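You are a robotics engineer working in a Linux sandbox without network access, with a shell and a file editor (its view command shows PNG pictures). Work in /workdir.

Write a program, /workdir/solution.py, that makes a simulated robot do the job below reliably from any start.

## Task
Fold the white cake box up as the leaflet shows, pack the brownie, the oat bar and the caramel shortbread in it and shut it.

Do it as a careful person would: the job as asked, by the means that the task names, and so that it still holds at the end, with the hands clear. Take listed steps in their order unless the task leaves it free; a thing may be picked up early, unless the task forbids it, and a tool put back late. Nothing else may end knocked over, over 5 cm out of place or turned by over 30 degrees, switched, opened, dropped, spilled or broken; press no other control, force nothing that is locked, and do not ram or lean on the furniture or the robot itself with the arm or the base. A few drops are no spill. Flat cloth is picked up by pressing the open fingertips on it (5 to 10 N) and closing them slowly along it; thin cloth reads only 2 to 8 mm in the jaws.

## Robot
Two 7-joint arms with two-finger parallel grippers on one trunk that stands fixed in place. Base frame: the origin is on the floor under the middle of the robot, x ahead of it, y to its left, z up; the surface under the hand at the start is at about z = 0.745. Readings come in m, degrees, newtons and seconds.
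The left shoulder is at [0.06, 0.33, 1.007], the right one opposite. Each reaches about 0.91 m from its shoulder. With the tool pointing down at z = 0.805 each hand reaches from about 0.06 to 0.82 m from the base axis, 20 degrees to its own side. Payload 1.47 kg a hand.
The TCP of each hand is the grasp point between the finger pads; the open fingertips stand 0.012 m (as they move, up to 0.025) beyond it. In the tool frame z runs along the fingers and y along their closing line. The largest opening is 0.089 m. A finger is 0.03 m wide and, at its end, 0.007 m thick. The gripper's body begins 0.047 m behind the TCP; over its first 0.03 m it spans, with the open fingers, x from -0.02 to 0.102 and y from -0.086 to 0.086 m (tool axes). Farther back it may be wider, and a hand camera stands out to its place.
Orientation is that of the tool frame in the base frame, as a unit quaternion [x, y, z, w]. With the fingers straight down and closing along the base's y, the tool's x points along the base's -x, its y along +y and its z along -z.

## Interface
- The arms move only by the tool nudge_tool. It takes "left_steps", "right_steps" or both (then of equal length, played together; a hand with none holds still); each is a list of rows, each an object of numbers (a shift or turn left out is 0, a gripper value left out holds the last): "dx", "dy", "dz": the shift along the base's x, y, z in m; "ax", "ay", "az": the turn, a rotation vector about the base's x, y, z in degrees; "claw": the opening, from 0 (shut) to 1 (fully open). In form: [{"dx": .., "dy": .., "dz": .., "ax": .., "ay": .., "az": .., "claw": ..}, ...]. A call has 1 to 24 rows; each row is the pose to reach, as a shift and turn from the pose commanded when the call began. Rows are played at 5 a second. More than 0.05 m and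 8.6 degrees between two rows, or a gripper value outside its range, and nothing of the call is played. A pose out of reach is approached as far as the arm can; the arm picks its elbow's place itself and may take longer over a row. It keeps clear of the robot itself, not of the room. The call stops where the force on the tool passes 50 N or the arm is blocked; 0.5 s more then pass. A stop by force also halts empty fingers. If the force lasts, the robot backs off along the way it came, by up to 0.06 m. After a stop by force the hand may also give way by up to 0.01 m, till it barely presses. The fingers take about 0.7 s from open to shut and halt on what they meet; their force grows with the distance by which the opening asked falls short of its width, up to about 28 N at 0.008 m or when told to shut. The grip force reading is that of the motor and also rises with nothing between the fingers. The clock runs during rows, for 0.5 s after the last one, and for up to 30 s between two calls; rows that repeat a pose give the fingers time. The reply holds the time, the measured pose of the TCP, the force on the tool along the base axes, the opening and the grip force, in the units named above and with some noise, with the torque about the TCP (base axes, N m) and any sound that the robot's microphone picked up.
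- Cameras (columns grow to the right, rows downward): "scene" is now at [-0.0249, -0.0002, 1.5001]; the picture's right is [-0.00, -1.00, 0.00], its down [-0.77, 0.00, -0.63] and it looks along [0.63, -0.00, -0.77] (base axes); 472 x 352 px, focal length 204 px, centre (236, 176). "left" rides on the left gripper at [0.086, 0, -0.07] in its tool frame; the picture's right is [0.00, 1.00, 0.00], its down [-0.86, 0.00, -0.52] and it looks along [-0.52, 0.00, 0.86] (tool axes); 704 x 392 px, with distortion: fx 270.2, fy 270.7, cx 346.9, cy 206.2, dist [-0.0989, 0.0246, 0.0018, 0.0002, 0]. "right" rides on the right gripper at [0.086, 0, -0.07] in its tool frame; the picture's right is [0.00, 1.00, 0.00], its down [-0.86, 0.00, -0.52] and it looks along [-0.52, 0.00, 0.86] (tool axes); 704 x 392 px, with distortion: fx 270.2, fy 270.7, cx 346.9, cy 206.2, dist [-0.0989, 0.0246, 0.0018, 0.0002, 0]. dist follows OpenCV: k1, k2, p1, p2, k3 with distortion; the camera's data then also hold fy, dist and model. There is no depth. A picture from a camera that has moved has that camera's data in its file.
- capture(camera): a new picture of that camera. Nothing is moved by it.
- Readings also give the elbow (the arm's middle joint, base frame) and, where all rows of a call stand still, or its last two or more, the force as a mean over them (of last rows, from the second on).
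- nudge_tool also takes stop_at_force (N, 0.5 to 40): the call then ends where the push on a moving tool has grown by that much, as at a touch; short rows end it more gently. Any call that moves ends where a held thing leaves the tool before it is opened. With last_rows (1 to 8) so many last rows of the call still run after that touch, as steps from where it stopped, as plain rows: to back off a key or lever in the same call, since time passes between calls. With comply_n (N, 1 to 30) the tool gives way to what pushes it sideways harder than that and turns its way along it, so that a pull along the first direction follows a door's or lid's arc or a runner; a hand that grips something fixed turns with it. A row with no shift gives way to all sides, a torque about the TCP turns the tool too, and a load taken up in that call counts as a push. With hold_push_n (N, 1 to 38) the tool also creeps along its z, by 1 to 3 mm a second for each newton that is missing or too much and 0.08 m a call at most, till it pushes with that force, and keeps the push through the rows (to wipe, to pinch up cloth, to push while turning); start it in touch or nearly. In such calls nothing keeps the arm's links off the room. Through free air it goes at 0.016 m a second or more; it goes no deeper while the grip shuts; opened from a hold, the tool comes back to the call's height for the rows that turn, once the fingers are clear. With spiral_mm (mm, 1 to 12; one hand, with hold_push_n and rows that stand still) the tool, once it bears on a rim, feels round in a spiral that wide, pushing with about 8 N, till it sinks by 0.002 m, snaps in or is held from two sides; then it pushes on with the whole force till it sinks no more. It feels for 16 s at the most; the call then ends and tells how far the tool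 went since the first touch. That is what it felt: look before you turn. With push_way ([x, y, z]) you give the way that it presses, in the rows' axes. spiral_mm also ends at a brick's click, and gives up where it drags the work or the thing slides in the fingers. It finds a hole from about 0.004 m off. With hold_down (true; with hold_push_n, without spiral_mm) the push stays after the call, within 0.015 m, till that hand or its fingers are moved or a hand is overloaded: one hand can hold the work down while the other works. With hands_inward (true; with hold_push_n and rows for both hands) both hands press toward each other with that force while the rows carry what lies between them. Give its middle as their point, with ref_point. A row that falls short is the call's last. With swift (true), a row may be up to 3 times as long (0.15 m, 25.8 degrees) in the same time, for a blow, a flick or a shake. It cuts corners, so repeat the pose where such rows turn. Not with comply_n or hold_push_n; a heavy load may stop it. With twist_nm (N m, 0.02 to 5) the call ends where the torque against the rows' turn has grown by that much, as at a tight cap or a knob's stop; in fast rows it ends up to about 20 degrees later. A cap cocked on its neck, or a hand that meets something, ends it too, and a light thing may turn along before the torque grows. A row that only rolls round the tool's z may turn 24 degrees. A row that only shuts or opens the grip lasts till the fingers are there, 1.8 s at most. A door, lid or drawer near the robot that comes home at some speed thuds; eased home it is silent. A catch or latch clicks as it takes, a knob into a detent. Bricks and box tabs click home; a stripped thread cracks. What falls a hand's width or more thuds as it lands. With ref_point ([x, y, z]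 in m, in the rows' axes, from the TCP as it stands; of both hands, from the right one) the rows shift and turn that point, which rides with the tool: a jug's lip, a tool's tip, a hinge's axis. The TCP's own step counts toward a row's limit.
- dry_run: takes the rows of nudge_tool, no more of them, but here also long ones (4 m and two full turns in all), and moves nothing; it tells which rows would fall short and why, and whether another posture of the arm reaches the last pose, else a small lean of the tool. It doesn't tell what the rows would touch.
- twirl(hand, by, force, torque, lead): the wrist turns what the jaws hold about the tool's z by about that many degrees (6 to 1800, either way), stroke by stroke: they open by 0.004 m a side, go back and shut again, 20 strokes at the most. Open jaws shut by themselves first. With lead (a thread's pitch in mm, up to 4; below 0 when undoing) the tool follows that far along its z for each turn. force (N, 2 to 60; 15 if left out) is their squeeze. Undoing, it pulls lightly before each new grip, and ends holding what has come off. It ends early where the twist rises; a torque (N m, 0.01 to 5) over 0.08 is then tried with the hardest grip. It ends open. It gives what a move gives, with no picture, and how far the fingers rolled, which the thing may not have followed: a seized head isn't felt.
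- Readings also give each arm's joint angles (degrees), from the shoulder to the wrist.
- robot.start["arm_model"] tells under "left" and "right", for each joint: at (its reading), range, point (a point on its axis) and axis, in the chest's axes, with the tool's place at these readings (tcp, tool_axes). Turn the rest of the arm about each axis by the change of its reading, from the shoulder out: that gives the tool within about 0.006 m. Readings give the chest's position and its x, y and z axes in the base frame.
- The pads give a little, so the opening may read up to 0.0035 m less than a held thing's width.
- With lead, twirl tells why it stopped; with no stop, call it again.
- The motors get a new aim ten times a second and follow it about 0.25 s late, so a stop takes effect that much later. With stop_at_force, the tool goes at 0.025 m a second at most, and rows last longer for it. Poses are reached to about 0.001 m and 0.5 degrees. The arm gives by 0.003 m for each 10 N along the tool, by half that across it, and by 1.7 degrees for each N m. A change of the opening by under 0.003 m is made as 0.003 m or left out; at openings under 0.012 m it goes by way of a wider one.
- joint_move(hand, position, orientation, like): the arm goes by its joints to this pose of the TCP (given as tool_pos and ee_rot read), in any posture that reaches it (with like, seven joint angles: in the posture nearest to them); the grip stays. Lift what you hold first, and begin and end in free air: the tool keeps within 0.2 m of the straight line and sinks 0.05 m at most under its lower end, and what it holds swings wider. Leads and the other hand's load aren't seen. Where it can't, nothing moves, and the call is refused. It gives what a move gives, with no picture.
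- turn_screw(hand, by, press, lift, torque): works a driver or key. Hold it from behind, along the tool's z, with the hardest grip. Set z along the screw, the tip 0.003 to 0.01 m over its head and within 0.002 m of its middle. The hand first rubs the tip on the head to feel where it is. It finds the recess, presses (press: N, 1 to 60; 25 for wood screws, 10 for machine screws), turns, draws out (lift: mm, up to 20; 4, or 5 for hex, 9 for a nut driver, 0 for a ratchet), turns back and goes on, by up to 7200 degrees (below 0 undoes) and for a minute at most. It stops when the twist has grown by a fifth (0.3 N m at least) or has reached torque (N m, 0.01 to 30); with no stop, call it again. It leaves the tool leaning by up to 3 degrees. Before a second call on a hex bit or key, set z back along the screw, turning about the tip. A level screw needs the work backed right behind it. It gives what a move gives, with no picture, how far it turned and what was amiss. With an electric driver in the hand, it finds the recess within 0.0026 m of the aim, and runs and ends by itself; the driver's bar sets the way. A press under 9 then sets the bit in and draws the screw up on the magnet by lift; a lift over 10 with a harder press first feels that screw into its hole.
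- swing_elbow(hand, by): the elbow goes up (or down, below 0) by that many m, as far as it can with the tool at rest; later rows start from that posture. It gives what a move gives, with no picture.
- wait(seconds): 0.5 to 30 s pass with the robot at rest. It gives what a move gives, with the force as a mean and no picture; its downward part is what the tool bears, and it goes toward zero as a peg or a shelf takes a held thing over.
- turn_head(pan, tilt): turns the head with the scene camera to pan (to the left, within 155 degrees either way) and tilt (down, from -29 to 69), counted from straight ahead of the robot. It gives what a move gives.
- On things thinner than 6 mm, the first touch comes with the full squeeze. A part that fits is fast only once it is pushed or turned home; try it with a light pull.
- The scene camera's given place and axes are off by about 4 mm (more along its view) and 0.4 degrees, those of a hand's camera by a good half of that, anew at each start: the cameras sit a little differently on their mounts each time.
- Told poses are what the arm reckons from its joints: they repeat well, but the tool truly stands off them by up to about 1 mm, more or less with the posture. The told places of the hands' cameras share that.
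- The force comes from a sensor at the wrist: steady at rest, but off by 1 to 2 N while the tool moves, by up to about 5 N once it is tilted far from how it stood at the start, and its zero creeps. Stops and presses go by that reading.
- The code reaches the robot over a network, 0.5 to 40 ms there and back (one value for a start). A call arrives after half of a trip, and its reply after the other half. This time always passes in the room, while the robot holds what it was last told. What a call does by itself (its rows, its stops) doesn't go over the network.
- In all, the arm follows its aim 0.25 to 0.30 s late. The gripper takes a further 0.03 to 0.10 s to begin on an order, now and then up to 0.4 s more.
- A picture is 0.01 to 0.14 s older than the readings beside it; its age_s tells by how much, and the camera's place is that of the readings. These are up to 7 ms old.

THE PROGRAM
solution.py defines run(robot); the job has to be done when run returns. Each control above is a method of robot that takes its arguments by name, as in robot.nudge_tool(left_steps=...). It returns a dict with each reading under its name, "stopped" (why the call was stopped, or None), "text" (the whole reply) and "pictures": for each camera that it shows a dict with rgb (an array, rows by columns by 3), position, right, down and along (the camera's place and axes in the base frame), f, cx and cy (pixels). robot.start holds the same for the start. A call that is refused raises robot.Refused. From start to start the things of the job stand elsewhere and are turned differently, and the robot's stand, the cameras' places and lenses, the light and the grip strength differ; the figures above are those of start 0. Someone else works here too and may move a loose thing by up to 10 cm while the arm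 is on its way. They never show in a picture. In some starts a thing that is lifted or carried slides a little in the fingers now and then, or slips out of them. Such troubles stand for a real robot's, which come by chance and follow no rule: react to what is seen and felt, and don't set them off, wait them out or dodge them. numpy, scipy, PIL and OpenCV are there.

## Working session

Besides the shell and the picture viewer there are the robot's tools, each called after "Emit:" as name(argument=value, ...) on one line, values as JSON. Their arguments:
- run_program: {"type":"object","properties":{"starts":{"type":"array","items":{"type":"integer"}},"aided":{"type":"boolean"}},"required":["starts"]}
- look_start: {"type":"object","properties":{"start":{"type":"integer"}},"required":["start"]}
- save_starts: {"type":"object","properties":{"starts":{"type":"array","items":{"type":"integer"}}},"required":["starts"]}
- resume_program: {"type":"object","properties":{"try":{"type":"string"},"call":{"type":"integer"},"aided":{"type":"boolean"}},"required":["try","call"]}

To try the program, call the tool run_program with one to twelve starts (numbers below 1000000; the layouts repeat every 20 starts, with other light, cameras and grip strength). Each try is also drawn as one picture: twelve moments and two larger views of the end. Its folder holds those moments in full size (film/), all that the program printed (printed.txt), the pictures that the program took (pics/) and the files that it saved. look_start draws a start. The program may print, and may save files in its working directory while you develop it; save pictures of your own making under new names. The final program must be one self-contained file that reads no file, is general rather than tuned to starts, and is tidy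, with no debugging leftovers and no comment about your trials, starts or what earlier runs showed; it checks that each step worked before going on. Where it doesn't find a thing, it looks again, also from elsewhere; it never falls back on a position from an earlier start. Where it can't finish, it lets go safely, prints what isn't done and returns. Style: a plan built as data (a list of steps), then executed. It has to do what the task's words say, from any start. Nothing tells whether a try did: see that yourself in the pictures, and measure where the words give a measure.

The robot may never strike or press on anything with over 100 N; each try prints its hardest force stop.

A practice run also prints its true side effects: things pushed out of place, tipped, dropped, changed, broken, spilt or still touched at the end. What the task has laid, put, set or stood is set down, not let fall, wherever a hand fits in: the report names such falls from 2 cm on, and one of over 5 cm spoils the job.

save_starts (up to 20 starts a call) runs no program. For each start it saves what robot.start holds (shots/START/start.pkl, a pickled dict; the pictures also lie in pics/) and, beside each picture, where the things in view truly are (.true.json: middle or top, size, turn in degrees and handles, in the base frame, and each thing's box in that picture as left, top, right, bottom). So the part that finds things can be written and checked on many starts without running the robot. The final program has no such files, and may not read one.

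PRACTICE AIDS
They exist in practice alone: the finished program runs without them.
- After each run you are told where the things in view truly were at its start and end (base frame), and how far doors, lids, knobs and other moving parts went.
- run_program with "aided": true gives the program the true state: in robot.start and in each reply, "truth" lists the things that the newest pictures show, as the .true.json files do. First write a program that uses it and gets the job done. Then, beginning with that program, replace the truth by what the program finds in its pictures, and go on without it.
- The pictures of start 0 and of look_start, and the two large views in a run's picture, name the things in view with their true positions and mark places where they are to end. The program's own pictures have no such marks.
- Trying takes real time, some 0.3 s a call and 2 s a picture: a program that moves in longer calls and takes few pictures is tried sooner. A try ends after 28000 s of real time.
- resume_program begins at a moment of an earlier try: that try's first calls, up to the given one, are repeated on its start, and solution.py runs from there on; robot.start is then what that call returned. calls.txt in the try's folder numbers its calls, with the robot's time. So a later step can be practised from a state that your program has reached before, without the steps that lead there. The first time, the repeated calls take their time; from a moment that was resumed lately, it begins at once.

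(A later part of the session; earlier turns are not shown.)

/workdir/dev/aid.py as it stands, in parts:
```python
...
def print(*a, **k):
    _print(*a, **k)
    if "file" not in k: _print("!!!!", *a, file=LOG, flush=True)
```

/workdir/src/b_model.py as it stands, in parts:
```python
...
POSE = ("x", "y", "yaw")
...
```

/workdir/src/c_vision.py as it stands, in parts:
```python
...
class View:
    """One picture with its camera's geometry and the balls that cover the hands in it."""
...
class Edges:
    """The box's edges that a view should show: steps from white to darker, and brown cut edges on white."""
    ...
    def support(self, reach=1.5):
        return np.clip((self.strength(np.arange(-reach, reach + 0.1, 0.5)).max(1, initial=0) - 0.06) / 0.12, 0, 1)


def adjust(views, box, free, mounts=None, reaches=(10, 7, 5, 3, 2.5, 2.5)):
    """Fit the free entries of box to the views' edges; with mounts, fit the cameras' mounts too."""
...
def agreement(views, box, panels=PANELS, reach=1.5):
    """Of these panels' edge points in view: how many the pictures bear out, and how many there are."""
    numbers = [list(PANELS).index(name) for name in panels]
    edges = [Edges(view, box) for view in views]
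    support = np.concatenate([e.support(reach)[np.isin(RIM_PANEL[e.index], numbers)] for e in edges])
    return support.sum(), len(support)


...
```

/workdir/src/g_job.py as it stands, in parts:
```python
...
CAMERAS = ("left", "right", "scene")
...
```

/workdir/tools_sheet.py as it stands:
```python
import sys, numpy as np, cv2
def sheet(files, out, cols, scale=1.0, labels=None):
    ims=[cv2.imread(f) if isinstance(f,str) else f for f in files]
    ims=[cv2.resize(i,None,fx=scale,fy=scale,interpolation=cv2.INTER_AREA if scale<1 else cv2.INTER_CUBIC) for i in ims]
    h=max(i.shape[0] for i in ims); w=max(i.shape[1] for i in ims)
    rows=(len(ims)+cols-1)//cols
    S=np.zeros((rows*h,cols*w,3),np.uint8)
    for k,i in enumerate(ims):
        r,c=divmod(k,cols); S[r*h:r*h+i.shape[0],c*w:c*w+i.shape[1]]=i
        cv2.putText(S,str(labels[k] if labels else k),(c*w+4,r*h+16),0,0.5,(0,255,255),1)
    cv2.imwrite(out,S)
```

```bash
cd /workdir; cat > vt.py <<'E'
import pickle,glob,time,sys,os
import numpy as np,cv2
np.set_printoptions(precision=1,suppress=True,linewidth=200)
for f in sorted(glob.glob('/workdir/src/*.py')): exec(compile(open(f).read(),f,'exec'))
from tools_sheet import sheet
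def ab(n): return {"lid": "lid", "tuck": "T", "far wing": "fWg", "near wing": "nWg"}.get(n) or "".join(w[0] if w in ("near", "far") else w[0].upper() for w in n.split())
def load(run): return pickle.load(open(f'/workdir/runs/{run}/data.pkl','rb'))
def mkviews(d,mounts=None): return [View(v['name'],dict(v['meta'],rgb=cv2.imdecode(v['png'],1)),v['balls'],mounts[v['name']] if mounts else np.zeros(6)) for v in d['views']]
def draw(v,box,scale=1):
    im=cv2.resize(np.clip(v.rgb[...,::-1]*1.2,0,255).astype(np.uint8),None,fx=scale,fy=scale,interpolation=cv2.INTER_CUBIC); e=Edges(v,box)
    for p,s,st in zip(e.pixels,e.support(),e.stripe):
        cv2.circle(im,tuple(np.round(((p+.5)*scale-.5)*16).astype(int)),16,((255,0,0) if st else (0,255,0)) if s>.5 else (0,0,255),-1,cv2.LINE_AA,4)
    return im
def pose(b): return np.array([b[k] for k in POSE])
def mounts_of(D):
    M={k:np.zeros(6) for k in CAMERAS}; adjust(mkviews(D[1]),D[1]['box'],POSE,M); return M
E
cat > t1.py <<'E'
from vt import *
R=['061_start0','061_start17','061_start8']
for r in R[1:2]:
    D=load(r); M=mounts_of(D); print(r,{k:v.round(2).tolist() for k,v in M.items()})
    for i,d in enumerate(D):
        if d['kind']!='look': continue
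        V=mkviews(d,M); t=time.time(); b=adjust(V,d['box'],POSE); 
        print(i,d['step'][:18],pose(b)-pose(d['box']),*['%d/%d'%agreement([v],b) for v in V],*['%s %d/%d'%(ab(n),*agreement(V,b,[n])) for n in d['args']],'%.1fs'%(time.time()-t) if i<4 else '')
E
python3 t1.py
```

```text
061_start17 {'left': [-0.38, -0.44, -2.58, -0.1, -0.13, 0.02], 'right': [0.34, -0.49, 2.22, 0.02, 0.13, -0.21], 'scene': [-0.61, -0.22, -0.23, -0.04, 0.12, -0.03]}
2 slide the blank to [-0.1 -0.9 -0.1] 170/172 148/170 244/248 0.1s
3 slide the blank to [-0.2 -0.8 -0. ] 167/169 151/173 244/245 0.2s
4 fold the far side  [-0.3  0.4 -0. ] 231/232 176/176 268/273 
5 fold the far side  [-0.2  0.2 -0.1] 227/228 84/84 261/286 
6 fold the far side  [-0.5 -0.4 -0.1] 203/209 59/67 282/309 fS 93/102 fFE 26/41 fBE 48/51 
7 fold the near side [-0.   0.  -0.1] 144/153 236/237 243/267 
8 fold the near side [-0.2  0.  -0.1] 69/73 231/232 225/266 
9 fold the near side [-0.4  0.2 -0.1] 39/57 249/260 169/261 nS 87/104 nFE 45/52 nBE 45/47 
10 fold the near fron [-0.2 -0.6 -0.2] 197/227 137/161 233/243 
11 fold the near fron [-0.2 -0.6 -0.2] 62/94 135/160 208/243 
12 fold the near fron [-0.  -0.1 -0.2] 64/95 119/133 165/245 nFE 0/4 
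13 fold the far front [-0.2 -0.1 -0.1] 65/96 118/133 165/245 
14 fold the far front [-0.4 -0.8 -0.2] 60/94 172/186 213/261 fFE 0/0 
15 raise the front wa [-0.6 -0.7 -0.2] 61/95 172/186 213/261 
16 raise the front wa [ 0.1 -1.5 -0.4] 61/93 66/91 228/272 
17 raise the front wa [ 0.4 -0.1 -0.3] 65/97 85/130 179/222 FW 19/21 WT 1/1 IW 50/77 
18 roll the front wal [ 0.4 -0.2 -0.3] 65/97 87/131 177/222 
19 roll the front wal [ 0.  -0.9 -0.1] 139/142 199/210 220/235 FW 0/0 WT 72/76 IW 0/0 
20 slide the box to t [ 0.  -1.1 -0.1] 136/143 180/191 159/206 
21 slide the box to t [ 0.6 -1.2 -0. ] 125/131 24/27 148/196 
22 fold the near back [-0.2 -0.5 -0. ] 152/156 119/170 240/254 
23 fold the near back [-0.1 -0.3 -0. ] 152/156 40/78 217/235 
24 fold the near back [ 0.2 -0.2  0.1] 121/127 35/72 184/200 nBE 0/0 
25 fold the far back  [ 0.2 -0.4  0.1] 122/127 37/73 186/200 
26 fold the far back  [0.6 0.2 0.1] 200/221 36/72 220/239 fBE 0/4 
27 lift the lid [ 0.5 -0.   0.2] 110/110 165/183 229/254 
28 lift the lid [ 0.7 -1.7  0.1] 109/109 100/110 218/247 
29 lift the lid [ 0.9 -1.9  0.2] 107/108 75/87 218/247 lid 12/13 T 118/118 
30 raise the back wal [ 0.9 -1.2  0.2] 107/108 81/89 221/247 
31 raise the back wal [1.7 0.2 0.2] 75/119 53/54 218/249 BW 34/34 lid 9/10 T 44/44 
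32 fold the far wing [ 1.5 -0.3  0.2] 85/119 53/54 220/249 
33 fold the far wing [-0.2  0.2 -0.1] 102/175 54/59 225/249 fWg 77/79 
34 fold the near wing [-0.2  0.4 -0.1] 107/178 55/60 223/248 
35 fold the near wing [ 1.9 -0.5  0.3] 181/211 35/45 218/242 nWg 89/90 
36 fold the tuck [ 1.8 -0.4  0.4] 182/211 36/45 218/242 
37 fold the tuck [ 0.8 -0.1  0.1] 176/255 130/154 229/251 T 104/122 
40 pack the brownie [ 0.1 -1.   0.1] 201/267 25/56 241/257 
44 pack the oat bar [ 0.3 -0.8  0.1] 204/267 48/77 253/272 
48 pack the caramel s [0.7 0.7 0. ] 193/268 36/48 256/269 
50 shut the lid [-0.1 -1.5  0.1] 167/222 148/201 264/279 
51 shut the lid [0.2 1.4 0. ] 81/100 62/105 150/153 lid 78/93 T 66/86 
52 shut the lid [ 0.2 -1.1 -0. ] 116/139 141/246 182/232 BW 23/28 lid 49/65 
53 shut the lid [ 0.6 -1.  -0.4] 131/190 97/217 186/243 
54 shut the lid [ 0.8 -1.1  0.1] 123/151 63/204 188/242 BW 17/23 lid 46/83 
```

```bash
cd /workdir && ls && ls src dev && wc -l src/* dev/*
```

```text
dev
geo.py
kin.py
lg.sh
mk.py
mock.py
pics
rect.py
runs
shots
show.py
solution.py
src
start0
t1.py
t2.py
tools_sheet.py
top.py
view
vt.py
dev:
aid.py
e1.py
e2.py
e3.py
e4.py
e5.py
e6.py
lib0.py
steps.py
x1.py

src:
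a_head.py
b_model.py
c_vision.py
d_table.py
e_cakes.py
f_arms.py
g_job.py
h_fold.py
i_pack.py
j_shut.py
k_plan.py
   53 src/a_head.py
   88 src/b_model.py
  183 src/c_vision.py
   74 src/d_table.py
    8 src/e_cakes.py
  176 src/f_arms.py
   84 src/g_job.py
  335 src/h_fold.py
   77 src/i_pack.py
   49 src/j_shut.py
   55 src/k_plan.py
   95 dev/aid.py
   37 dev/e1.py
   37 dev/e2.py
   25 dev/e3.py
   18 dev/e4.py
   13 dev/e5.py
   18 dev/e6.py
  113 dev/lib0.py
  136 dev/steps.py
   19 dev/x1.py
 1693 total
```

```bash
cd /workdir && cat src/a_head.py src/b_model.py src/c_vision.py
```

```text
"""Fold the white cake box as its leaflet shows, pack three cakes in it and shut it.

Lengths are in mm and angles in degrees. Most places are given in the box frame: its origin is on
the table under the middle of the base, Y runs from the front wall to the lid (to the robot's left)
and X across the box, away from the robot.
"""
import re
from collections import namedtuple
from contextlib import suppress

import cv2
import numpy as np
from scipy.spatial.transform import Rotation

TABLE = 745.0
UP = np.array([0.0, 0.0, 1.0])
HANDS = ("left", "right")


class Trouble(Exception):
    """A step went wrong in a way that the program cannot mend."""


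def cs(angle):
    return np.array([np.cos(np.radians(angle)), np.sin(np.radians(angle))])


def unit(v):
    return v / np.linalg.norm(v, axis=-1, keepdims=True)


def turn(axis, angle):
    axis = np.eye(3)["xyz".index(axis)] if isinstance(axis, str) else axis
    return Rotation.from_rotvec(np.radians(angle) * axis)


def aim(along, camera):
    """Tool orientation with the fingers along one direction and the camera toward another."""
    z = unit(np.array(along, float))
    x = unit(camera - z * (z @ camera))
    return Rotation.from_matrix(np.column_stack([x, np.cross(z, x), z]))


def down(azimuth):
    return aim(-UP, np.r_[cs(azimuth), 0])


def place(points, x, y, yaw):
    """Base coordinates of points given in a frame that lies on the table at x, y, yaw."""
    c, s = cs(yaw)
    return np.asarray(points, float) @ np.array([[c, s, 0], [-s, c, 0], [0, 0, 1]]) + [x, y, TABLE]


# ---------------------------------------------------------------- the box

CARD = 3.0
Panel = namedtuple("Panel", "parent hinge out outline")


def strip(y0, half0, y1, half1):
    return [(-half0, y0), (half0, y0), (half1, y1), (-half1, y1)]


def blank():
    """The panels as they lie flat: what each hangs on, its crease, its way outward, its outline."""
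    panels = {
        "base": Panel(None, (0, 0), (0, 1), strip(-91.6, 86.5, 91.6, 86.5)),
        "front wall": Panel("base", (0, -91.6), (0, -1), strip(-91.6, 88, -142.7, 88)),
        "wall top": Panel("front wall", (0, -142.7), (0, -1), strip(-142.7, 84.2, -149.4, 84.2)),
        "inner wall": Panel("wall top", (0, -149.4), (0, -1), strip(-149.4, 84.2, -200.4, 81.2)),
        "back wall": Panel("base", (0, 91.6), (0, 1), strip(91.6, 87.1, 142.5, 87.1)),
        "lid": Panel("back wall", (0, 142.5), (0, 1), strip(142.5, 82, 315.7, 82)),
        "tuck": Panel("lid", (0, 315.7), (0, 1), strip(315.7, 78.2, 360, 66)),
    }
    side = [(86.5, -88.2), (138.2, -88.2), (138.2, 88.2), (86.5, 88.2)]
    wing = [(82, 149.3), (91, 151.2), (101, 159), (110, 168.3), (118.6, 182.5), (125.7, 197.2), (125.7, 293.8), (82, 310.8)]
    for sx, name in ((-1, "near"), (1, "far")):
        panels[name + " side"] = Panel("base", (sx * 86.5, 0), (sx, 0), np.multiply(side, (sx, 1)))
        panels[name + " wing"] = Panel("lid", (sx * 82, 0), (sx, 0), np.multiply(wing, (sx, 1)))
        for sy, end, tip in ((-1, " front ear", 148.9), (1, " back ear", 147.4)):
            ear = [(90, 88.2), (136.4, 88.2), (136.4, 127.5), (125.6, tip), (90, tip)]
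            panels[name + end] = Panel(name + " side", (0, sy * 88.2), (0, sy), np.multiply(ear, (sx, sy)))
    return {name: p._replace(outline=np.array(p.outline, float)) for name, p in panels.items()}


PANELS = blank()
POSE = ("x", "y", "yaw")


def outward(outline):
    """Outward normals of a convex outline's edges."""
    normals = unit((np.roll(outline, -1, 0) - outline)[:, ::-1] * [1, -1])
    return normals * np.sign(((outline - outline.mean(0)) * normals).sum(1, keepdims=True))


def on_crease(point):
    return any(p.parent and abs((point - p.hinge) @ p.out) < 0.1
               and np.all(np.abs(point - np.clip(point, p.outline.min(0), p.outline.max(0))) < 2)
               for p in PANELS.values())


def rim(spacing=5.0):
    """Points along all panel edges: panel number, flat place, outward normal, whether cut."""
    rows = []
    for number, panel in enumerate(PANELS.values()):
        for a, b, normal in zip(panel.outline, np.roll(panel.outline, -1, 0), outward(panel.outline)):
            count = int(np.linalg.norm(b - a) / spacing)
            for point in (a + (b - a) * (i + 1) / (count + 1) for i in range(count)):
                rows.append((number, *point, *normal, not on_crease(point)))
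    rows = np.array(rows)
    return rows[:, 0].astype(int), rows[:, 1:3], rows[:, 3:5], rows[:, 5] > 0


RIM_PANEL, RIM_POINT, RIM_NORMAL, RIM_CUT = rim()


def panel_frames(box):
    """For each panel the 4 x 4 matrix that takes its flat place (z = 0 in mid card) to the base frame."""
    frames = {None: np.eye(4)}
    frames[None][:3, :3] = turn("z", box["yaw"]).as_matrix()
    frames[None][:3, 3] = box["x"], box["y"], TABLE + CARD / 2
    for name, panel in PANELS.items():
        fold, hinge = np.eye(4), np.r_[panel.hinge, 0]
        fold[:3, :3] = turn(np.array([panel.out[1], -panel.out[0], 0.0]), box.get(name, 0)).as_matrix()
        fold[:3, 3] = hinge - fold[:3, :3] @ hinge
        frames[name] = frames[panel.parent] @ fold
    return np.array([frames[name] for name in PANELS])


def first_hit(frames, eye, points):
    """How far along the way from the eye to each point (1 at the point) a card face is met first."""
    nearest = np.full(len(points), np.inf)
    for frame, panel in zip(frames, PANELS.values()):
        start, ways = (eye - frame[:3, 3]) @ frame[:3, :3], (points - eye) @ frame[:3, :3]
        t = (np.sign(start[2]) * CARD / 2 - start[2]) / (ways[:, 2] + 1e-9)
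        normals = outward(panel.outline)
        inside = ((start[:2] + t[:, None] * ways[:, :2]) @ normals.T <= (panel.outline * normals).sum(1)).all(1)
        nearest = np.where(inside & (t > 0), np.minimum(nearest, t), nearest)
    return nearest


# ---------------------------------------------------------------- pictures

class View:
    """One picture with its camera's geometry and the balls that cover the hands in it."""

    def __init__(self, name, picture, balls, mount):
        self.name, self.balls = name, balls
        self.rgb = picture["rgb"].astype(np.float32)
        self.blue = cv2.GaussianBlur(self.rgb[..., 2], (0, 0), 0.7)
        self.told_eye = np.array(picture["position"]) * 1000
        self.told_axes = np.array([picture[k] for k in ("right", "down", "along")])
        self.focal = np.array([picture["f"], picture.get("fy", picture["f"])])
        self.centre = np.array([picture["cx"], picture["cy"]]) - 0.5
        self.dist = picture.get("dist", np.zeros(5))
        self.mount(mount)

    def mount(self, error):
        """Allow for the camera's shift and turn on its mount, given in its own axes."""
        self.eye = self.told_eye + error[:3] @ self.told_axes
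        self.axes = Rotation.from_rotvec(np.radians(error[3:])).as_matrix() @ self.told_axes

    def pixels(self, points):
        local = (points - self.eye) @ self.axes.T
        depth = np.maximum(local[..., 2], 1e-3)
        x, y = np.clip(local[..., 0] / depth, -2, 2), np.clip(local[..., 1] / depth, -2, 2)
        k1, k2, p1, p2, k3 = self.dist
        r2 = x * x + y * y
        gain = 1 + r2 * (k1 + r2 * (k2 + r2 * k3))
        bent = [x * gain + 2 * p1 * x * y + p2 * (r2 + 2 * x * x), y * gain + p1 * (r2 + 2 * y * y) + 2 * p2 * x * y]
        return np.stack(bent, -1) * self.focal + self.centre

    def shows(self, points, margin=4):
        """Which points lie in the picture and are not behind a hand."""
        pixels = self.pixels(points)
        seen = ((pixels > margin) & (pixels < np.array(self.blue.shape[::-1]) - 1 - margin)).all(-1)
        ways = points - self.eye
        lengths = (ways * ways).sum(-1)
        for centre, radius in self.balls:
            to = centre - self.eye
            t = np.clip(ways @ to / lengths, 0, 1)
            seen &= to @ to - 2 * t * (ways @ to) + t * t * lengths > radius ** 2
        return seen

    def sample(self, image, pixels):
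        """Image values at a grid of pixel positions."""
        return cv2.remap(image, pixels.astype(np.float32), None, cv2.INTER_LINEAR, borderMode=cv2.BORDER_REPLICATE)

    def whiteness(self):
        """About 1 on white card, about 0 on wood and on dark things."""
        rgb = cv2.GaussianBlur(self.rgb, (0, 0), 1.5)
        pale = (rgb[..., 2] / (rgb[..., 0] + 5) - 0.55) / 0.15
        bright = (rgb[..., 2] / np.percentile(rgb[..., 2], 98) - 0.35) / 0.2
        return np.clip(np.minimum(pale, bright), 0, 1)


def rim_points(frames, index, face):
    own = frames[RIM_PANEL[index]]
    flat = np.column_stack([RIM_POINT[index], face * CARD / 2, np.ones(len(index))])
    return np.einsum("nij,nj->ni", own, flat)[:, :3]


class Edges:
    """The box's edges that a view should show: steps from white to darker, and brown cut edges on white."""

    def __init__(self, view, box):
        frames, every = panel_frames(box), np.arange(len(RIM_PANEL))
        own = frames[RIM_PANEL]
        toward = unit(view.eye - rim_points(frames, every, np.zeros(len(every))))
        facing = (toward * own[:, :3, 2]).sum(1)
        face = np.sign(facing)
        points, backs = rim_points(frames, every, face), rim_points(frames, every, -face)
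        out = np.einsum("nij,nj->ni", own[:, :3, :2], RIM_NORMAL)
        pixels = view.pixels(points)
        normal = unit((view.pixels(points + np.cross(own[:, :3, 2], out)) - pixels)[:, ::-1] * [1, -1] + 1e-9)
        scale = ((view.pixels(points + out) - pixels) * normal).sum(1)
        normal *= np.sign(scale)[:, None]
        stripe = ((view.pixels(backs) - pixels) * normal).sum(1)
        pixel = 1 / np.maximum(np.abs(scale), 0.05)[:, None]
        clear = first_hit(frames, view.eye, points - out * 0.3) > 0.995
        clear &= first_hit(frames, view.eye, points - out * 2 * pixel) > 0.995
        beyond = np.where(stripe[:, None] > 0, backs, points) + out * pixel * 2.5
        behind = first_hit(frames, view.eye, beyond)
        on_white = np.isfinite(behind)
        keep = clear & view.shows(points) & view.shows(beyond) & (np.abs(facing) > 0.12)
        keep &= np.where(on_white, RIM_CUT & (stripe > 1) & (behind > 0.995), RIM_CUT | (stripe < 0.5))
        self.view, self.index, self.face = view, every[keep], face[keep]
        self.pixels, self.normal = pixels[keep], normal[keep]
        self.stripe = np.where(on_white, stripe, 0)[keep]

    def strength(self, shifts):
        """How strongly the picture shows each edge at these shifts along its normal."""
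        if not len(self.index):
            return np.zeros((0, len(shifts)))

        def blue(at):
            return self.view.sample(self.view.blue, self.pixels[:, None] + self.normal[:, None] * at[..., None])

        widen = np.where(self.stripe > 0, np.maximum(2 - self.stripe, 0) / 2, 0)[:, None]
        near, far = shifts - widen, shifts + self.stripe[:, None] + widen
        fall, rise = blue(near - 1) - blue(near + 1), blue(far + 1) - blue(far - 1)
        return np.where(self.stripe[:, None] > 0, np.minimum(fall + rise, 3 * np.minimum(fall, rise)), fall) / (
            blue(near - 2) + 25)

    def offsets(self, reach):
        """The shift at which each edge is found within reach, and how sure that is (0 to 1)."""
        shifts = np.arange(-reach, reach + 0.1, 0.25)
        strength = self.strength(shifts)
        best = (np.minimum(strength, 0.3) + 0.3 * strength) * (1 - 0.4 * (shifts / reach) ** 2)
        best[:, 1:-1] *= (strength[:, 1:-1] >= strength[:, :-2]) & (strength[:, 1:-1] >= strength[:, 2:])
        peak = best[:, 1:-1].argmax(1) + 1
        rows = np.arange(len(peak))
        return shifts[peak], np.clip((strength[rows, peak] - 0.06) / 0.12, 0, 1) * (best[rows, peak] > 0)

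    def support(self, reach=1.5):
        return np.clip((self.strength(np.arange(-reach, reach + 0.1, 0.5)).max(1, initial=0) - 0.06) / 0.12, 0, 1)


def adjust(views, box, free, mounts=None, reaches=(10, 7, 5, 3, 2.5, 2.5)):
    """Fit the free entries of box to the views' edges; with mounts, fit the cameras' mounts too."""
    cameras = sorted({v.name for v in views}) if mounts is not None else []
    start = np.r_[[box[k] for k in free], np.zeros(6 * len(cameras))]
    spread = np.r_[[20.0] * len(free), [0.6, 0.6, 0.6, 0.06, 0.06, 0.06] * len(cameras)]

    def apply(values):
        for i, name in enumerate(cameras):
            mounts[name] = values[len(free) + 6 * i:][:6]
            for view in views:
                if view.name == name:
                    view.mount(mounts[name])
        return {**box, **dict(zip(free, values))}

    values = np.concatenate([start[:len(free)]] + [mounts[name] for name in cameras])
    for reach in reaches:
        state = apply(values)
        edges = [Edges(view, state) for view in views]
        offset, sure = np.concatenate([e.offsets(reach) for e in edges], axis=1)

        def along_normals(at):
            frames = panel_frames(apply(at))
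            return np.concatenate([((e.view.pixels(rim_points(frames, e.index, e.face)) - e.pixels) * e.normal).sum(1)
                                   for e in edges])

        slopes = np.column_stack([along_normals(values + 0.01 * d) / 0.01 for d in np.eye(len(values))])
        step = np.zeros(len(values))
        for width in (reach, reach / 2, reach / 4, reach / 4):
            weighted = slopes.T * sure / (1 + ((offset - slopes @ step) / width) ** 2) ** 2
            step = np.linalg.solve(weighted @ slopes + np.diag(spread ** -2),
                                   weighted @ offset + (start - values) / spread ** 2)
        values = values + step
    return apply(values)


def agreement(views, box, panels=PANELS, reach=1.5):
    """Of these panels' edge points in view: how many the pictures bear out, and how many there are."""
    numbers = [list(PANELS).index(name) for name in panels]
    edges = [Edges(view, box) for view in views]
    support = np.concatenate([e.support(reach)[np.isin(RIM_PANEL[e.index], numbers)] for e in edges])
    return support.sum(), len(support)


def search(views, box, shift, swing, step=12.0):
    """The rough poses, best first, within shift and swing of box that put it on white and a margin off it."""
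    moves = np.arange(-shift, shift + 1, step)
    grid = np.stack(np.meshgrid(moves, moves, [0]), -1).reshape(-1, 1, 3)
    yaws = np.arange(-swing, swing + 1, step / 2.5)
    scores = np.zeros((len(yaws), len(grid)))
    frames, middle = panel_frames(box), np.array([box["x"], box["y"], 0])
    for view in views:
        index = np.arange(0, len(RIM_PANEL), 8)
        points = rim_points(frames, index, np.zeros(len(index)))
        out = np.einsum("nij,nj->ni", frames[RIM_PANEL[index], :3, :2], RIM_NORMAL[index]) * step
        outline = ~np.isfinite(first_hit(frames, view.eye, points + out))
        white = view.whiteness()
        for row, yaw in zip(scores, yaws):
            inner, outer = (turn("z", yaw).apply(p[outline] - middle) + middle + grid for p in (points - out, points + out))
            contrast = view.sample(white, view.pixels(inner)) - view.sample(white, view.pixels(outer))
            pixels = view.pixels(outer)
            row += (contrast * ((pixels > 0) & (pixels < white.shape[::-1])).all(-1)).sum(1)
    best = np.argsort(-scores.max(1))[:3]
    return [{**box, "x": box["x"] + dx, "y": box["y"] + dy, "yaw": box["yaw"] + yaws[i]}
            for i in best for dx, dy, _ in [grid[scores[i].argmax(), 0]]]
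```

```bash
cd /workdir && cat src/d_table.py src/e_cakes.py src/f_arms.py src/g_job.py
```

```text
# ---------------------------------------------------------------- room on the table

class Table:
    """A map of the table: where its near edge is and how far each place is from other things."""

    CELL, CORNER = 4.0, np.array([160.0, -520.0])

    def __init__(self, views, box):
        x, y = np.meshgrid(np.arange(200), np.arange(320), indexing="ij")
        cells = np.stack([x, y], -1) * self.CELL + self.CORNER
        points = np.dstack([cells, np.full(x.shape, TABLE)])
        card = np.zeros(x.shape, np.uint8)
        for panel in PANELS.values():
            outline = place(np.column_stack([panel.outline, np.zeros(len(panel.outline))]), *(box[k] for k in POSE))
            cv2.fillPoly(card, [self.cell(outline)[:, ::-1].astype(np.int32)], 1)
        seen, other = np.zeros((2, *x.shape))
        edges = []
        for view in views:
            shown, rgb = view.shows(points), view.sample(view.rgb, view.pixels(points))
            if (shown & (card > 0)).sum() < 200:
                continue
            rgb /= np.median(rgb[shown & (card > 0)], axis=0)
            wood = (rgb[..., 2] < 0.78 * rgb[..., 0]) & (rgb[..., 0] > 0.2)
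            seen, other = seen + shown, other + (shown & ~wood)
            if view.eye[0] > 420:
                top = cv2.morphologyEx((shown & wood).astype(np.uint8), cv2.MORPH_OPEN, np.ones((3, 3)))
                first, column = top.argmax(0), np.arange(top.shape[1])
                edges += list(first[(first > 3) & shown[first - 3, column] & (card[first - 3, column] == 0)])
        if len(edges) < 20:
            raise Trouble("the table's edge is not in sight")
        self.edge = self.CORNER[0] + self.CELL * (np.median(edges) - 0.5)
        taken = (other > 0.45 * seen) & (cv2.dilate(card, np.ones((5, 5))) == 0) & (cells[..., 0] > self.edge + 25)
        taken = cv2.morphologyEx(taken.astype(np.uint8), cv2.MORPH_OPEN, np.ones((5, 5)))
        self.room = cv2.distanceTransform(1 - taken, cv2.DIST_L2, 5) * self.CELL

    def cell(self, points):
        return np.clip(np.rint((points[..., :2] - self.CORNER) / self.CELL).astype(int), 0, (199, 319))

    def crowding(self, footprint, pose):
        """How far a footprint in the box frame intrudes on a margin round the other things."""
        i, j = self.cell(place(footprint, *pose)).T
        return np.maximum(16 - self.room[i, j], 0).max()

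    def best_place(self, footprint):
        """The place nearest to the arms' liking at which the footprint is free and the base well on the table."""
        def cost(pose):
            near_side_at_edge = abs(pose[0] - 140 - self.edge) < 14
            return 50 * self.crowding(footprint, pose) + 60 * near_side_at_edge + np.hypot(pose[0] - 475, pose[1] - 150)

        return min(((x, y, 0.0) for x in np.arange(self.edge + 102, 600, 4) for y in np.arange(110, 300, 4)), key=cost)

    def way(self, start, goal):
        """Poses that slide the flat blank from start to goal clear of the other things."""
        def poses(via):
            corners = np.array([start, np.add(start, (*via, 0)), goal])
            return np.concatenate([np.linspace(a, b, 12)[1:] for a, b in zip(corners, corners[1:])])

        def cost(via):
            off_table = sum(max(self.edge + 30 - place(SLIDE_POINTS, *pose)[:, 0].min(), 0) for pose in poses(via))
            return 5 * (off_table + sum(self.crowding(FLAT_PRINT, pose) for pose in poses(via))) + np.hypot(*via)

        return poses(min(((dx, dy) for dx in range(-60, 61, 20) for dy in range(0, 101, 20)), key=cost))


def patch(x0, x1, y0, y1):
    return np.array([(x, y, 0) for x in np.linspace(x0, x1, 12) for y in np.linspace(y0, y1, 12)])


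SLIDE_POINTS = np.array([(0, 117, 0), (0, -117, 0)])
FLAT_PRINT = np.column_stack([RIM_POINT, np.zeros(len(RIM_POINT))])[RIM_CUT]
FOLDING_PRINT = np.vstack([FLAT_PRINT, patch(140, 222, -5, 45), patch(-10, 10, -232, -200)])
CLOSING_PRINT = np.vstack([patch(-100, 100, -125, 0), patch(-140, 165, 0, 380)])


# ---------------------------------------------------------------- the cakes

Cake = namedtuple("Cake", "length width height contact slot camera")
CAKES = {"brownie": Cake(55, 55, 24, 53.2, (-44, 26), 0),
         "oat bar": Cake(85, 45, 22, 44.2, (26, -30), 0),
         "caramel shortbread": Cake(72, 42, 22, 41.7, (30, 36), 90)}


# ---------------------------------------------------------------- the arms

OPEN = 88.9
SHOULDER = {"left": np.array([60.0, 330.0, 1007.0]), "right": np.array([60.0, -330.0, 1007.0])}
Aim = namedtuple("Aim", "position rotation width")


def tip_reach(width):
    """How far the fingertips stand beyond the TCP at this opening."""
    return np.sqrt(55.0 ** 2 - (width / 2 - 9) ** 2) - 29.9


def between(a, b, share):
    turned = Rotation.from_rotvec((b.rotation * a.rotation.inv()).as_rotvec() * share)
    return Aim(a.position + (b.position - a.position) * share, turned * a.rotation, a.width + (b.width - a.width) * share)


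def shifted(pose, shift):
    return pose._replace(position=pose.position + shift)


def azimuth(vector):
    return np.degrees(np.arctan2(vector[1], vector[0]))


def lean_and_roll(hand, pose, wrist=0.0):
    """A pose's lean from fingers down (a rotation vector), and its camera's way, in the turn that the wrist is in."""
    along = pose.rotation.apply(UP)
    lean = unit(np.cross(-UP, along) + 1e-9) * np.arccos(np.clip(-along[2], -1, 1))
    camera = (Rotation.from_rotvec(-lean) * pose.rotation).apply([1, 0, 0])
    expected = azimuth(pose.position - SHOULDER[hand]) + wrist
    return lean, expected + (azimuth(camera) - expected + 180) % 360 - 180


def stretch(hand, pose):
    """How far the arm has to reach for a pose; 640 is its length."""
    along = pose.rotation.apply(UP)
    wrist = pose.position - 246.8 * along - SHOULDER[hand]
    height = wrist @ along
    return np.hypot(height, np.linalg.norm(wrist - height * along) - 76)


def give(hand, pose, force):
    """How far an aim has to lie beyond a pose for the tool to push there with this force."""
    toward = (SHOULDER[hand] - pose.position) * (1, 1, 0) / 600
    return force * np.array([0.58, 0.58, 0.25 + 0.5 * toward @ toward]) - 0.3 * (force[2] * toward + (force @ toward) * UP)


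def in_rows(start, stages, step):
    """Stages (each an aim for every hand that moves) with others put between them, close enough for rows."""
    rows = []
    for a, b in zip([start] + stages, stages):
        count = int(max(max(np.linalg.norm(b[hand].position - a[hand].position) / step,
                            np.degrees((b[hand].rotation * a[hand].rotation.inv()).magnitude()) / 7.4) for hand in b) - 1e-6) + 1
        rows += [{hand: between(a[hand], b[hand], (i + 1) / count) for hand in b} for i in range(count)]
    return rows


def too_short(note):
    gaps = np.array(re.findall(r"short by ([\d.]+) m and ([\d.]+) deg", note), float)
    return not len(gaps) or (gaps > [0.004, 4]).any()


class Arms:
    """The robot's controls in terms of absolute aims."""

    def __init__(self, robot):
        self.robot, self.reply, self.clicks = robot, robot.start, 0
        self.aims = {hand: self.measured(hand) for hand in HANDS}

    def call(self, control, **arguments):
        try:
            self.reply = getattr(self.robot, control)(**arguments)
        except self.robot.Refused as refusal:
            raise Trouble(f"the robot refused a move: {refusal}") from None
        self.clicks += self.reply["text"].partition("heard:")[2].partition("\n")[0].count("click")
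        return self.reply["stopped"]

    def measured(self, hand):
        return Aim(np.array(self.reply[hand + "_tool_pos"]) * 1000, Rotation.from_quat(self.reply[hand + "_ee_rot"]),
                   self.reply[hand + "_gripper_width"] * 1000)

    def settle(self, hand):
        """Take the measured pose for the commanded one."""
        self.aims[hand] = self.measured(hand)._replace(width=self.aims[hand].width)

    def rows(self, hand, path):
        start = self.aims[hand]
        return [dict(zip(("dx", "dy", "dz", "ax", "ay", "az", "claw"), map(float, (
            *(pose.position - start.position) / 1000, *(pose.rotation * start.rotation.inv()).as_rotvec(degrees=True),
            np.clip(pose.width / OPEN, 0, 1))))) for pose in path]

    def move(self, ways, step=35.0, carrying=False, **options):
        """Take hands together through equally many aims, step mm a row. True if a touch or a slip ended it."""
        stages = [dict(zip(ways, goals)) for goals in zip(*ways.values())]
        while stages:
            stages = in_rows({hand: self.aims[hand] for hand in ways}, stages, step)
            path = [dict(self.aims)] + stages[:24]
            stopped = self.call("nudge_tool", **{hand + "_steps": self.rows(hand, [stage[hand] for stage in path[1:]])
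                                                 for hand in ways}, **options) or ""
            short = re.search(r"as far as the arm can: row (\d+).*", self.reply["text"])
            ended = short or re.search(r"row (\d+)", stopped)
            row = int(ended[1]) if ended else len(path) - 1
            touched, slipped = "as much as was asked" in stopped, "left the tool" in stopped
            for hand in ways:
                self.aims[hand] = path[row][hand]
                if touched:
                    a, b = path[row - 1][hand], path[row][hand]
                    way = b.position - a.position
                    share = (self.measured(hand).position - a.position) @ way / max(way @ way, 1e-9)
                    self.aims[hand] = between(a, b, np.clip(share, -4, 1))
                elif stopped or short:
                    self.settle(hand)
            if short and too_short(short[0]):
                raise Trouble("a pose is out of reach")
            if touched or slipped and carrying:
                return True
            if stopped and not slipped:
                raise Trouble(stopped)
            stages = stages[row - slipped:]
        return False

    def go(self, hand, way, step=35.0, **options):
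        return self.move({hand: way}, step, **options)

    def grip(self, hand, *widths):
        self.go(hand, [self.aims[hand]._replace(width=width) for width in widths])

    def travel(self, hand, *goals, **options):
        """Go through free air, rolling the way round that does not turn the camera past the shoulder."""
        way, wrist = [self.aims[hand]], self.reply[hand + "_joint angles"][6] * (1 if hand == "left" else -1)
        for goal in goals:
            start = way[-1]
            (lean0, roll0), (lean1, roll1) = lean_and_roll(hand, start, wrist), lean_and_roll(hand, goal)
            wrist = 0.0
            for share in np.linspace(0, 1, int(abs(roll1 - roll0) / 60) + 2)[1:]:
                rotation = Rotation.from_rotvec(lean0 + (lean1 - lean0) * share) * down(roll0 + (roll1 - roll0) * share)
                way.append(between(start, goal, share)._replace(rotation=rotation))
        return self.go(hand, way[1:], **options)

    def jump(self, hand, goal, like):
        """Go by the joints to the posture nearest to like."""
        stopped = self.call("joint_move", hand=hand, position=(goal.position / 1000).tolist(),
                            orientation=goal.rotation.as_quat().tolist(), like=like)
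        self.settle(hand)
        if stopped:
            raise Trouble(stopped)
        self.aims[hand] = goal._replace(width=self.aims[hand].width)

    def press(self, hand, force):
        """Push on what the tool touches with this force, and keep pushing."""
        for _ in range(5):
            missing = np.add(force, self.reply[hand + "_force"])
            if np.linalg.norm(missing) < 2:
                return
            self.go(hand, [shifted(self.aims[hand], give(hand, self.aims[hand], missing))], 3)

    def ease_off(self, hand, height):
        """End a press and rise."""
        slack = self.aims[hand]._replace(position=self.measured(hand).position)
        self.go(hand, [between(self.aims[hand], slack, share) for share in (0.3, 0.6, 0.8, 1)]
                + [shifted(slack, UP * z) for z in (4, height)])

    def balls(self, camera):
        """Balls that cover what a camera sees of the hands."""
        balls = []
        for hand in HANDS:
            position, rotation, width = self.measured(hand)
            own = [((x, side * (width / 2 + y), tip_reach(width) - z), radius) for side in (-1, 1) for x, y, z, radius in
                   ((-8, 3, 6, 11), (8, 3, 6, 11), (0, 6, 22, 19), (0, 12, 42, 22), (0, 20, 62, 24))]
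            if camera != hand:
                own += [((0, 0, -90), 55), ((0, 0, -150), 50), ((0, 0, -210), 50), ((86, 0, -65), 28), ((60, 0, -110), 25)]
            balls += [(position + rotation.apply(centre), radius) for centre, radius in own]
        return balls


# ---------------------------------------------------------------- what the robot knows of the job

CAMERAS = ("left", "right", "scene")
Pin = namedtuple("Pin", "hand point rotation force")


class Job(Arms):
    """The arms together with the box's pose and folds, as last seen."""

    def __init__(self, robot):
        super().__init__(robot)
        self.box = {"x": 500.0, "y": 120.0, "yaw": 0.0, **dict.fromkeys(PANELS, 0.0)}
        self.mounts = {camera: np.zeros(6) for camera in CAMERAS}
        self.table = self.pinned = None
        self.cakes = {}

    @property
    def pose(self):
        return np.array([self.box[k] for k in POSE])

    def at(self, point, rotation, width=0.0, offset=(0, 0, 0), pose=None):
        """The aim that puts the fingertips, or a tool point so far from them, at a point of the box frame."""
        pose = self.pose if pose is None else pose
        rotation = turn("z", pose[2]) * rotation
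        return Aim(place(point, *pose) - rotation.apply(np.add(offset, UP * tip_reach(width))), rotation, width)

    def local(self, point):
        return turn("z", -self.box["yaw"]).apply(point - place([0, 0, 0], *self.pose))

    def tip(self, hand, offset=(0, 0, 0)):
        position, rotation, width = self.measured(hand)
        return self.local(position + rotation.apply(np.add(offset, UP * tip_reach(width))))

    def force(self, hand):
        return turn("z", -self.box["yaw"]).apply(self.reply[hand + "_force"])

    def views(self, *cameras):
        return [View(camera, self.robot.capture(camera=camera)["pictures"][camera], self.balls(camera), self.mounts[camera])
                for camera in cameras]

    def pin(self, pin, lean=(0, 0)):
        """Hold the base down with a shut hand that leans with a force that meets a push to come."""
        force = turn("z", self.box["yaw"]).apply([*lean, -pin.force])
        if self.pinned is pin:
            self.press(pin.hand, force)
            return self.look()
        self.unpin()
        for _ in range(3):
            self.travel(pin.hand, self.at([*pin.point, 100], pin.rotation))
            self.look()
            self.go(pin.hand, [self.at([*pin.point, z], pin.rotation) for z in (100, 70)])
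            touching = self.at([*pin.point, CARD + 15 * abs(pin.rotation.as_matrix()[2, 0])], pin.rotation)
            if not self.go(pin.hand, [touching], 5, stop_at_force=8):
                self.pinned = pin
                self.press(pin.hand, force)
                self.look()
                if np.linalg.norm(self.tip(pin.hand)[:2] - pin.point) < 12:
                    return
            self.pinned = None
            self.ease_off(pin.hand, 100)
        raise Trouble("the base cannot be held down")

    def unpin(self):
        if self.pinned:
            hand, self.pinned = self.pinned.hand, None
            self.ease_off(hand, 100)

    def let_go(self):
        """Open what is gripped and draw both hands back along their fingers, the one that holds down last."""
        hands = sorted(HANDS, key=lambda hand: bool(self.pinned) and self.pinned.hand == hand)
        self.pinned = None
        for hand, low in zip(hands * 2, (240, 240, 90, 90)):
            self.settle(hand)
            if self.tip(hand)[2] < low:
                self.draw_back(hand)

    def draw_back(self, hand):
        with suppress(Trouble):
            width = self.measured(hand).width
            if width > 2:
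                self.grip(hand, *np.minimum(width + np.array([6, 12, 20]), OPEN))
            back = shifted(self.aims[hand], -90 * self.aims[hand].rotation.apply(UP))
            self.go(hand, [back, shifted(back, UP * 30)], 10)
        self.settle(hand)
```

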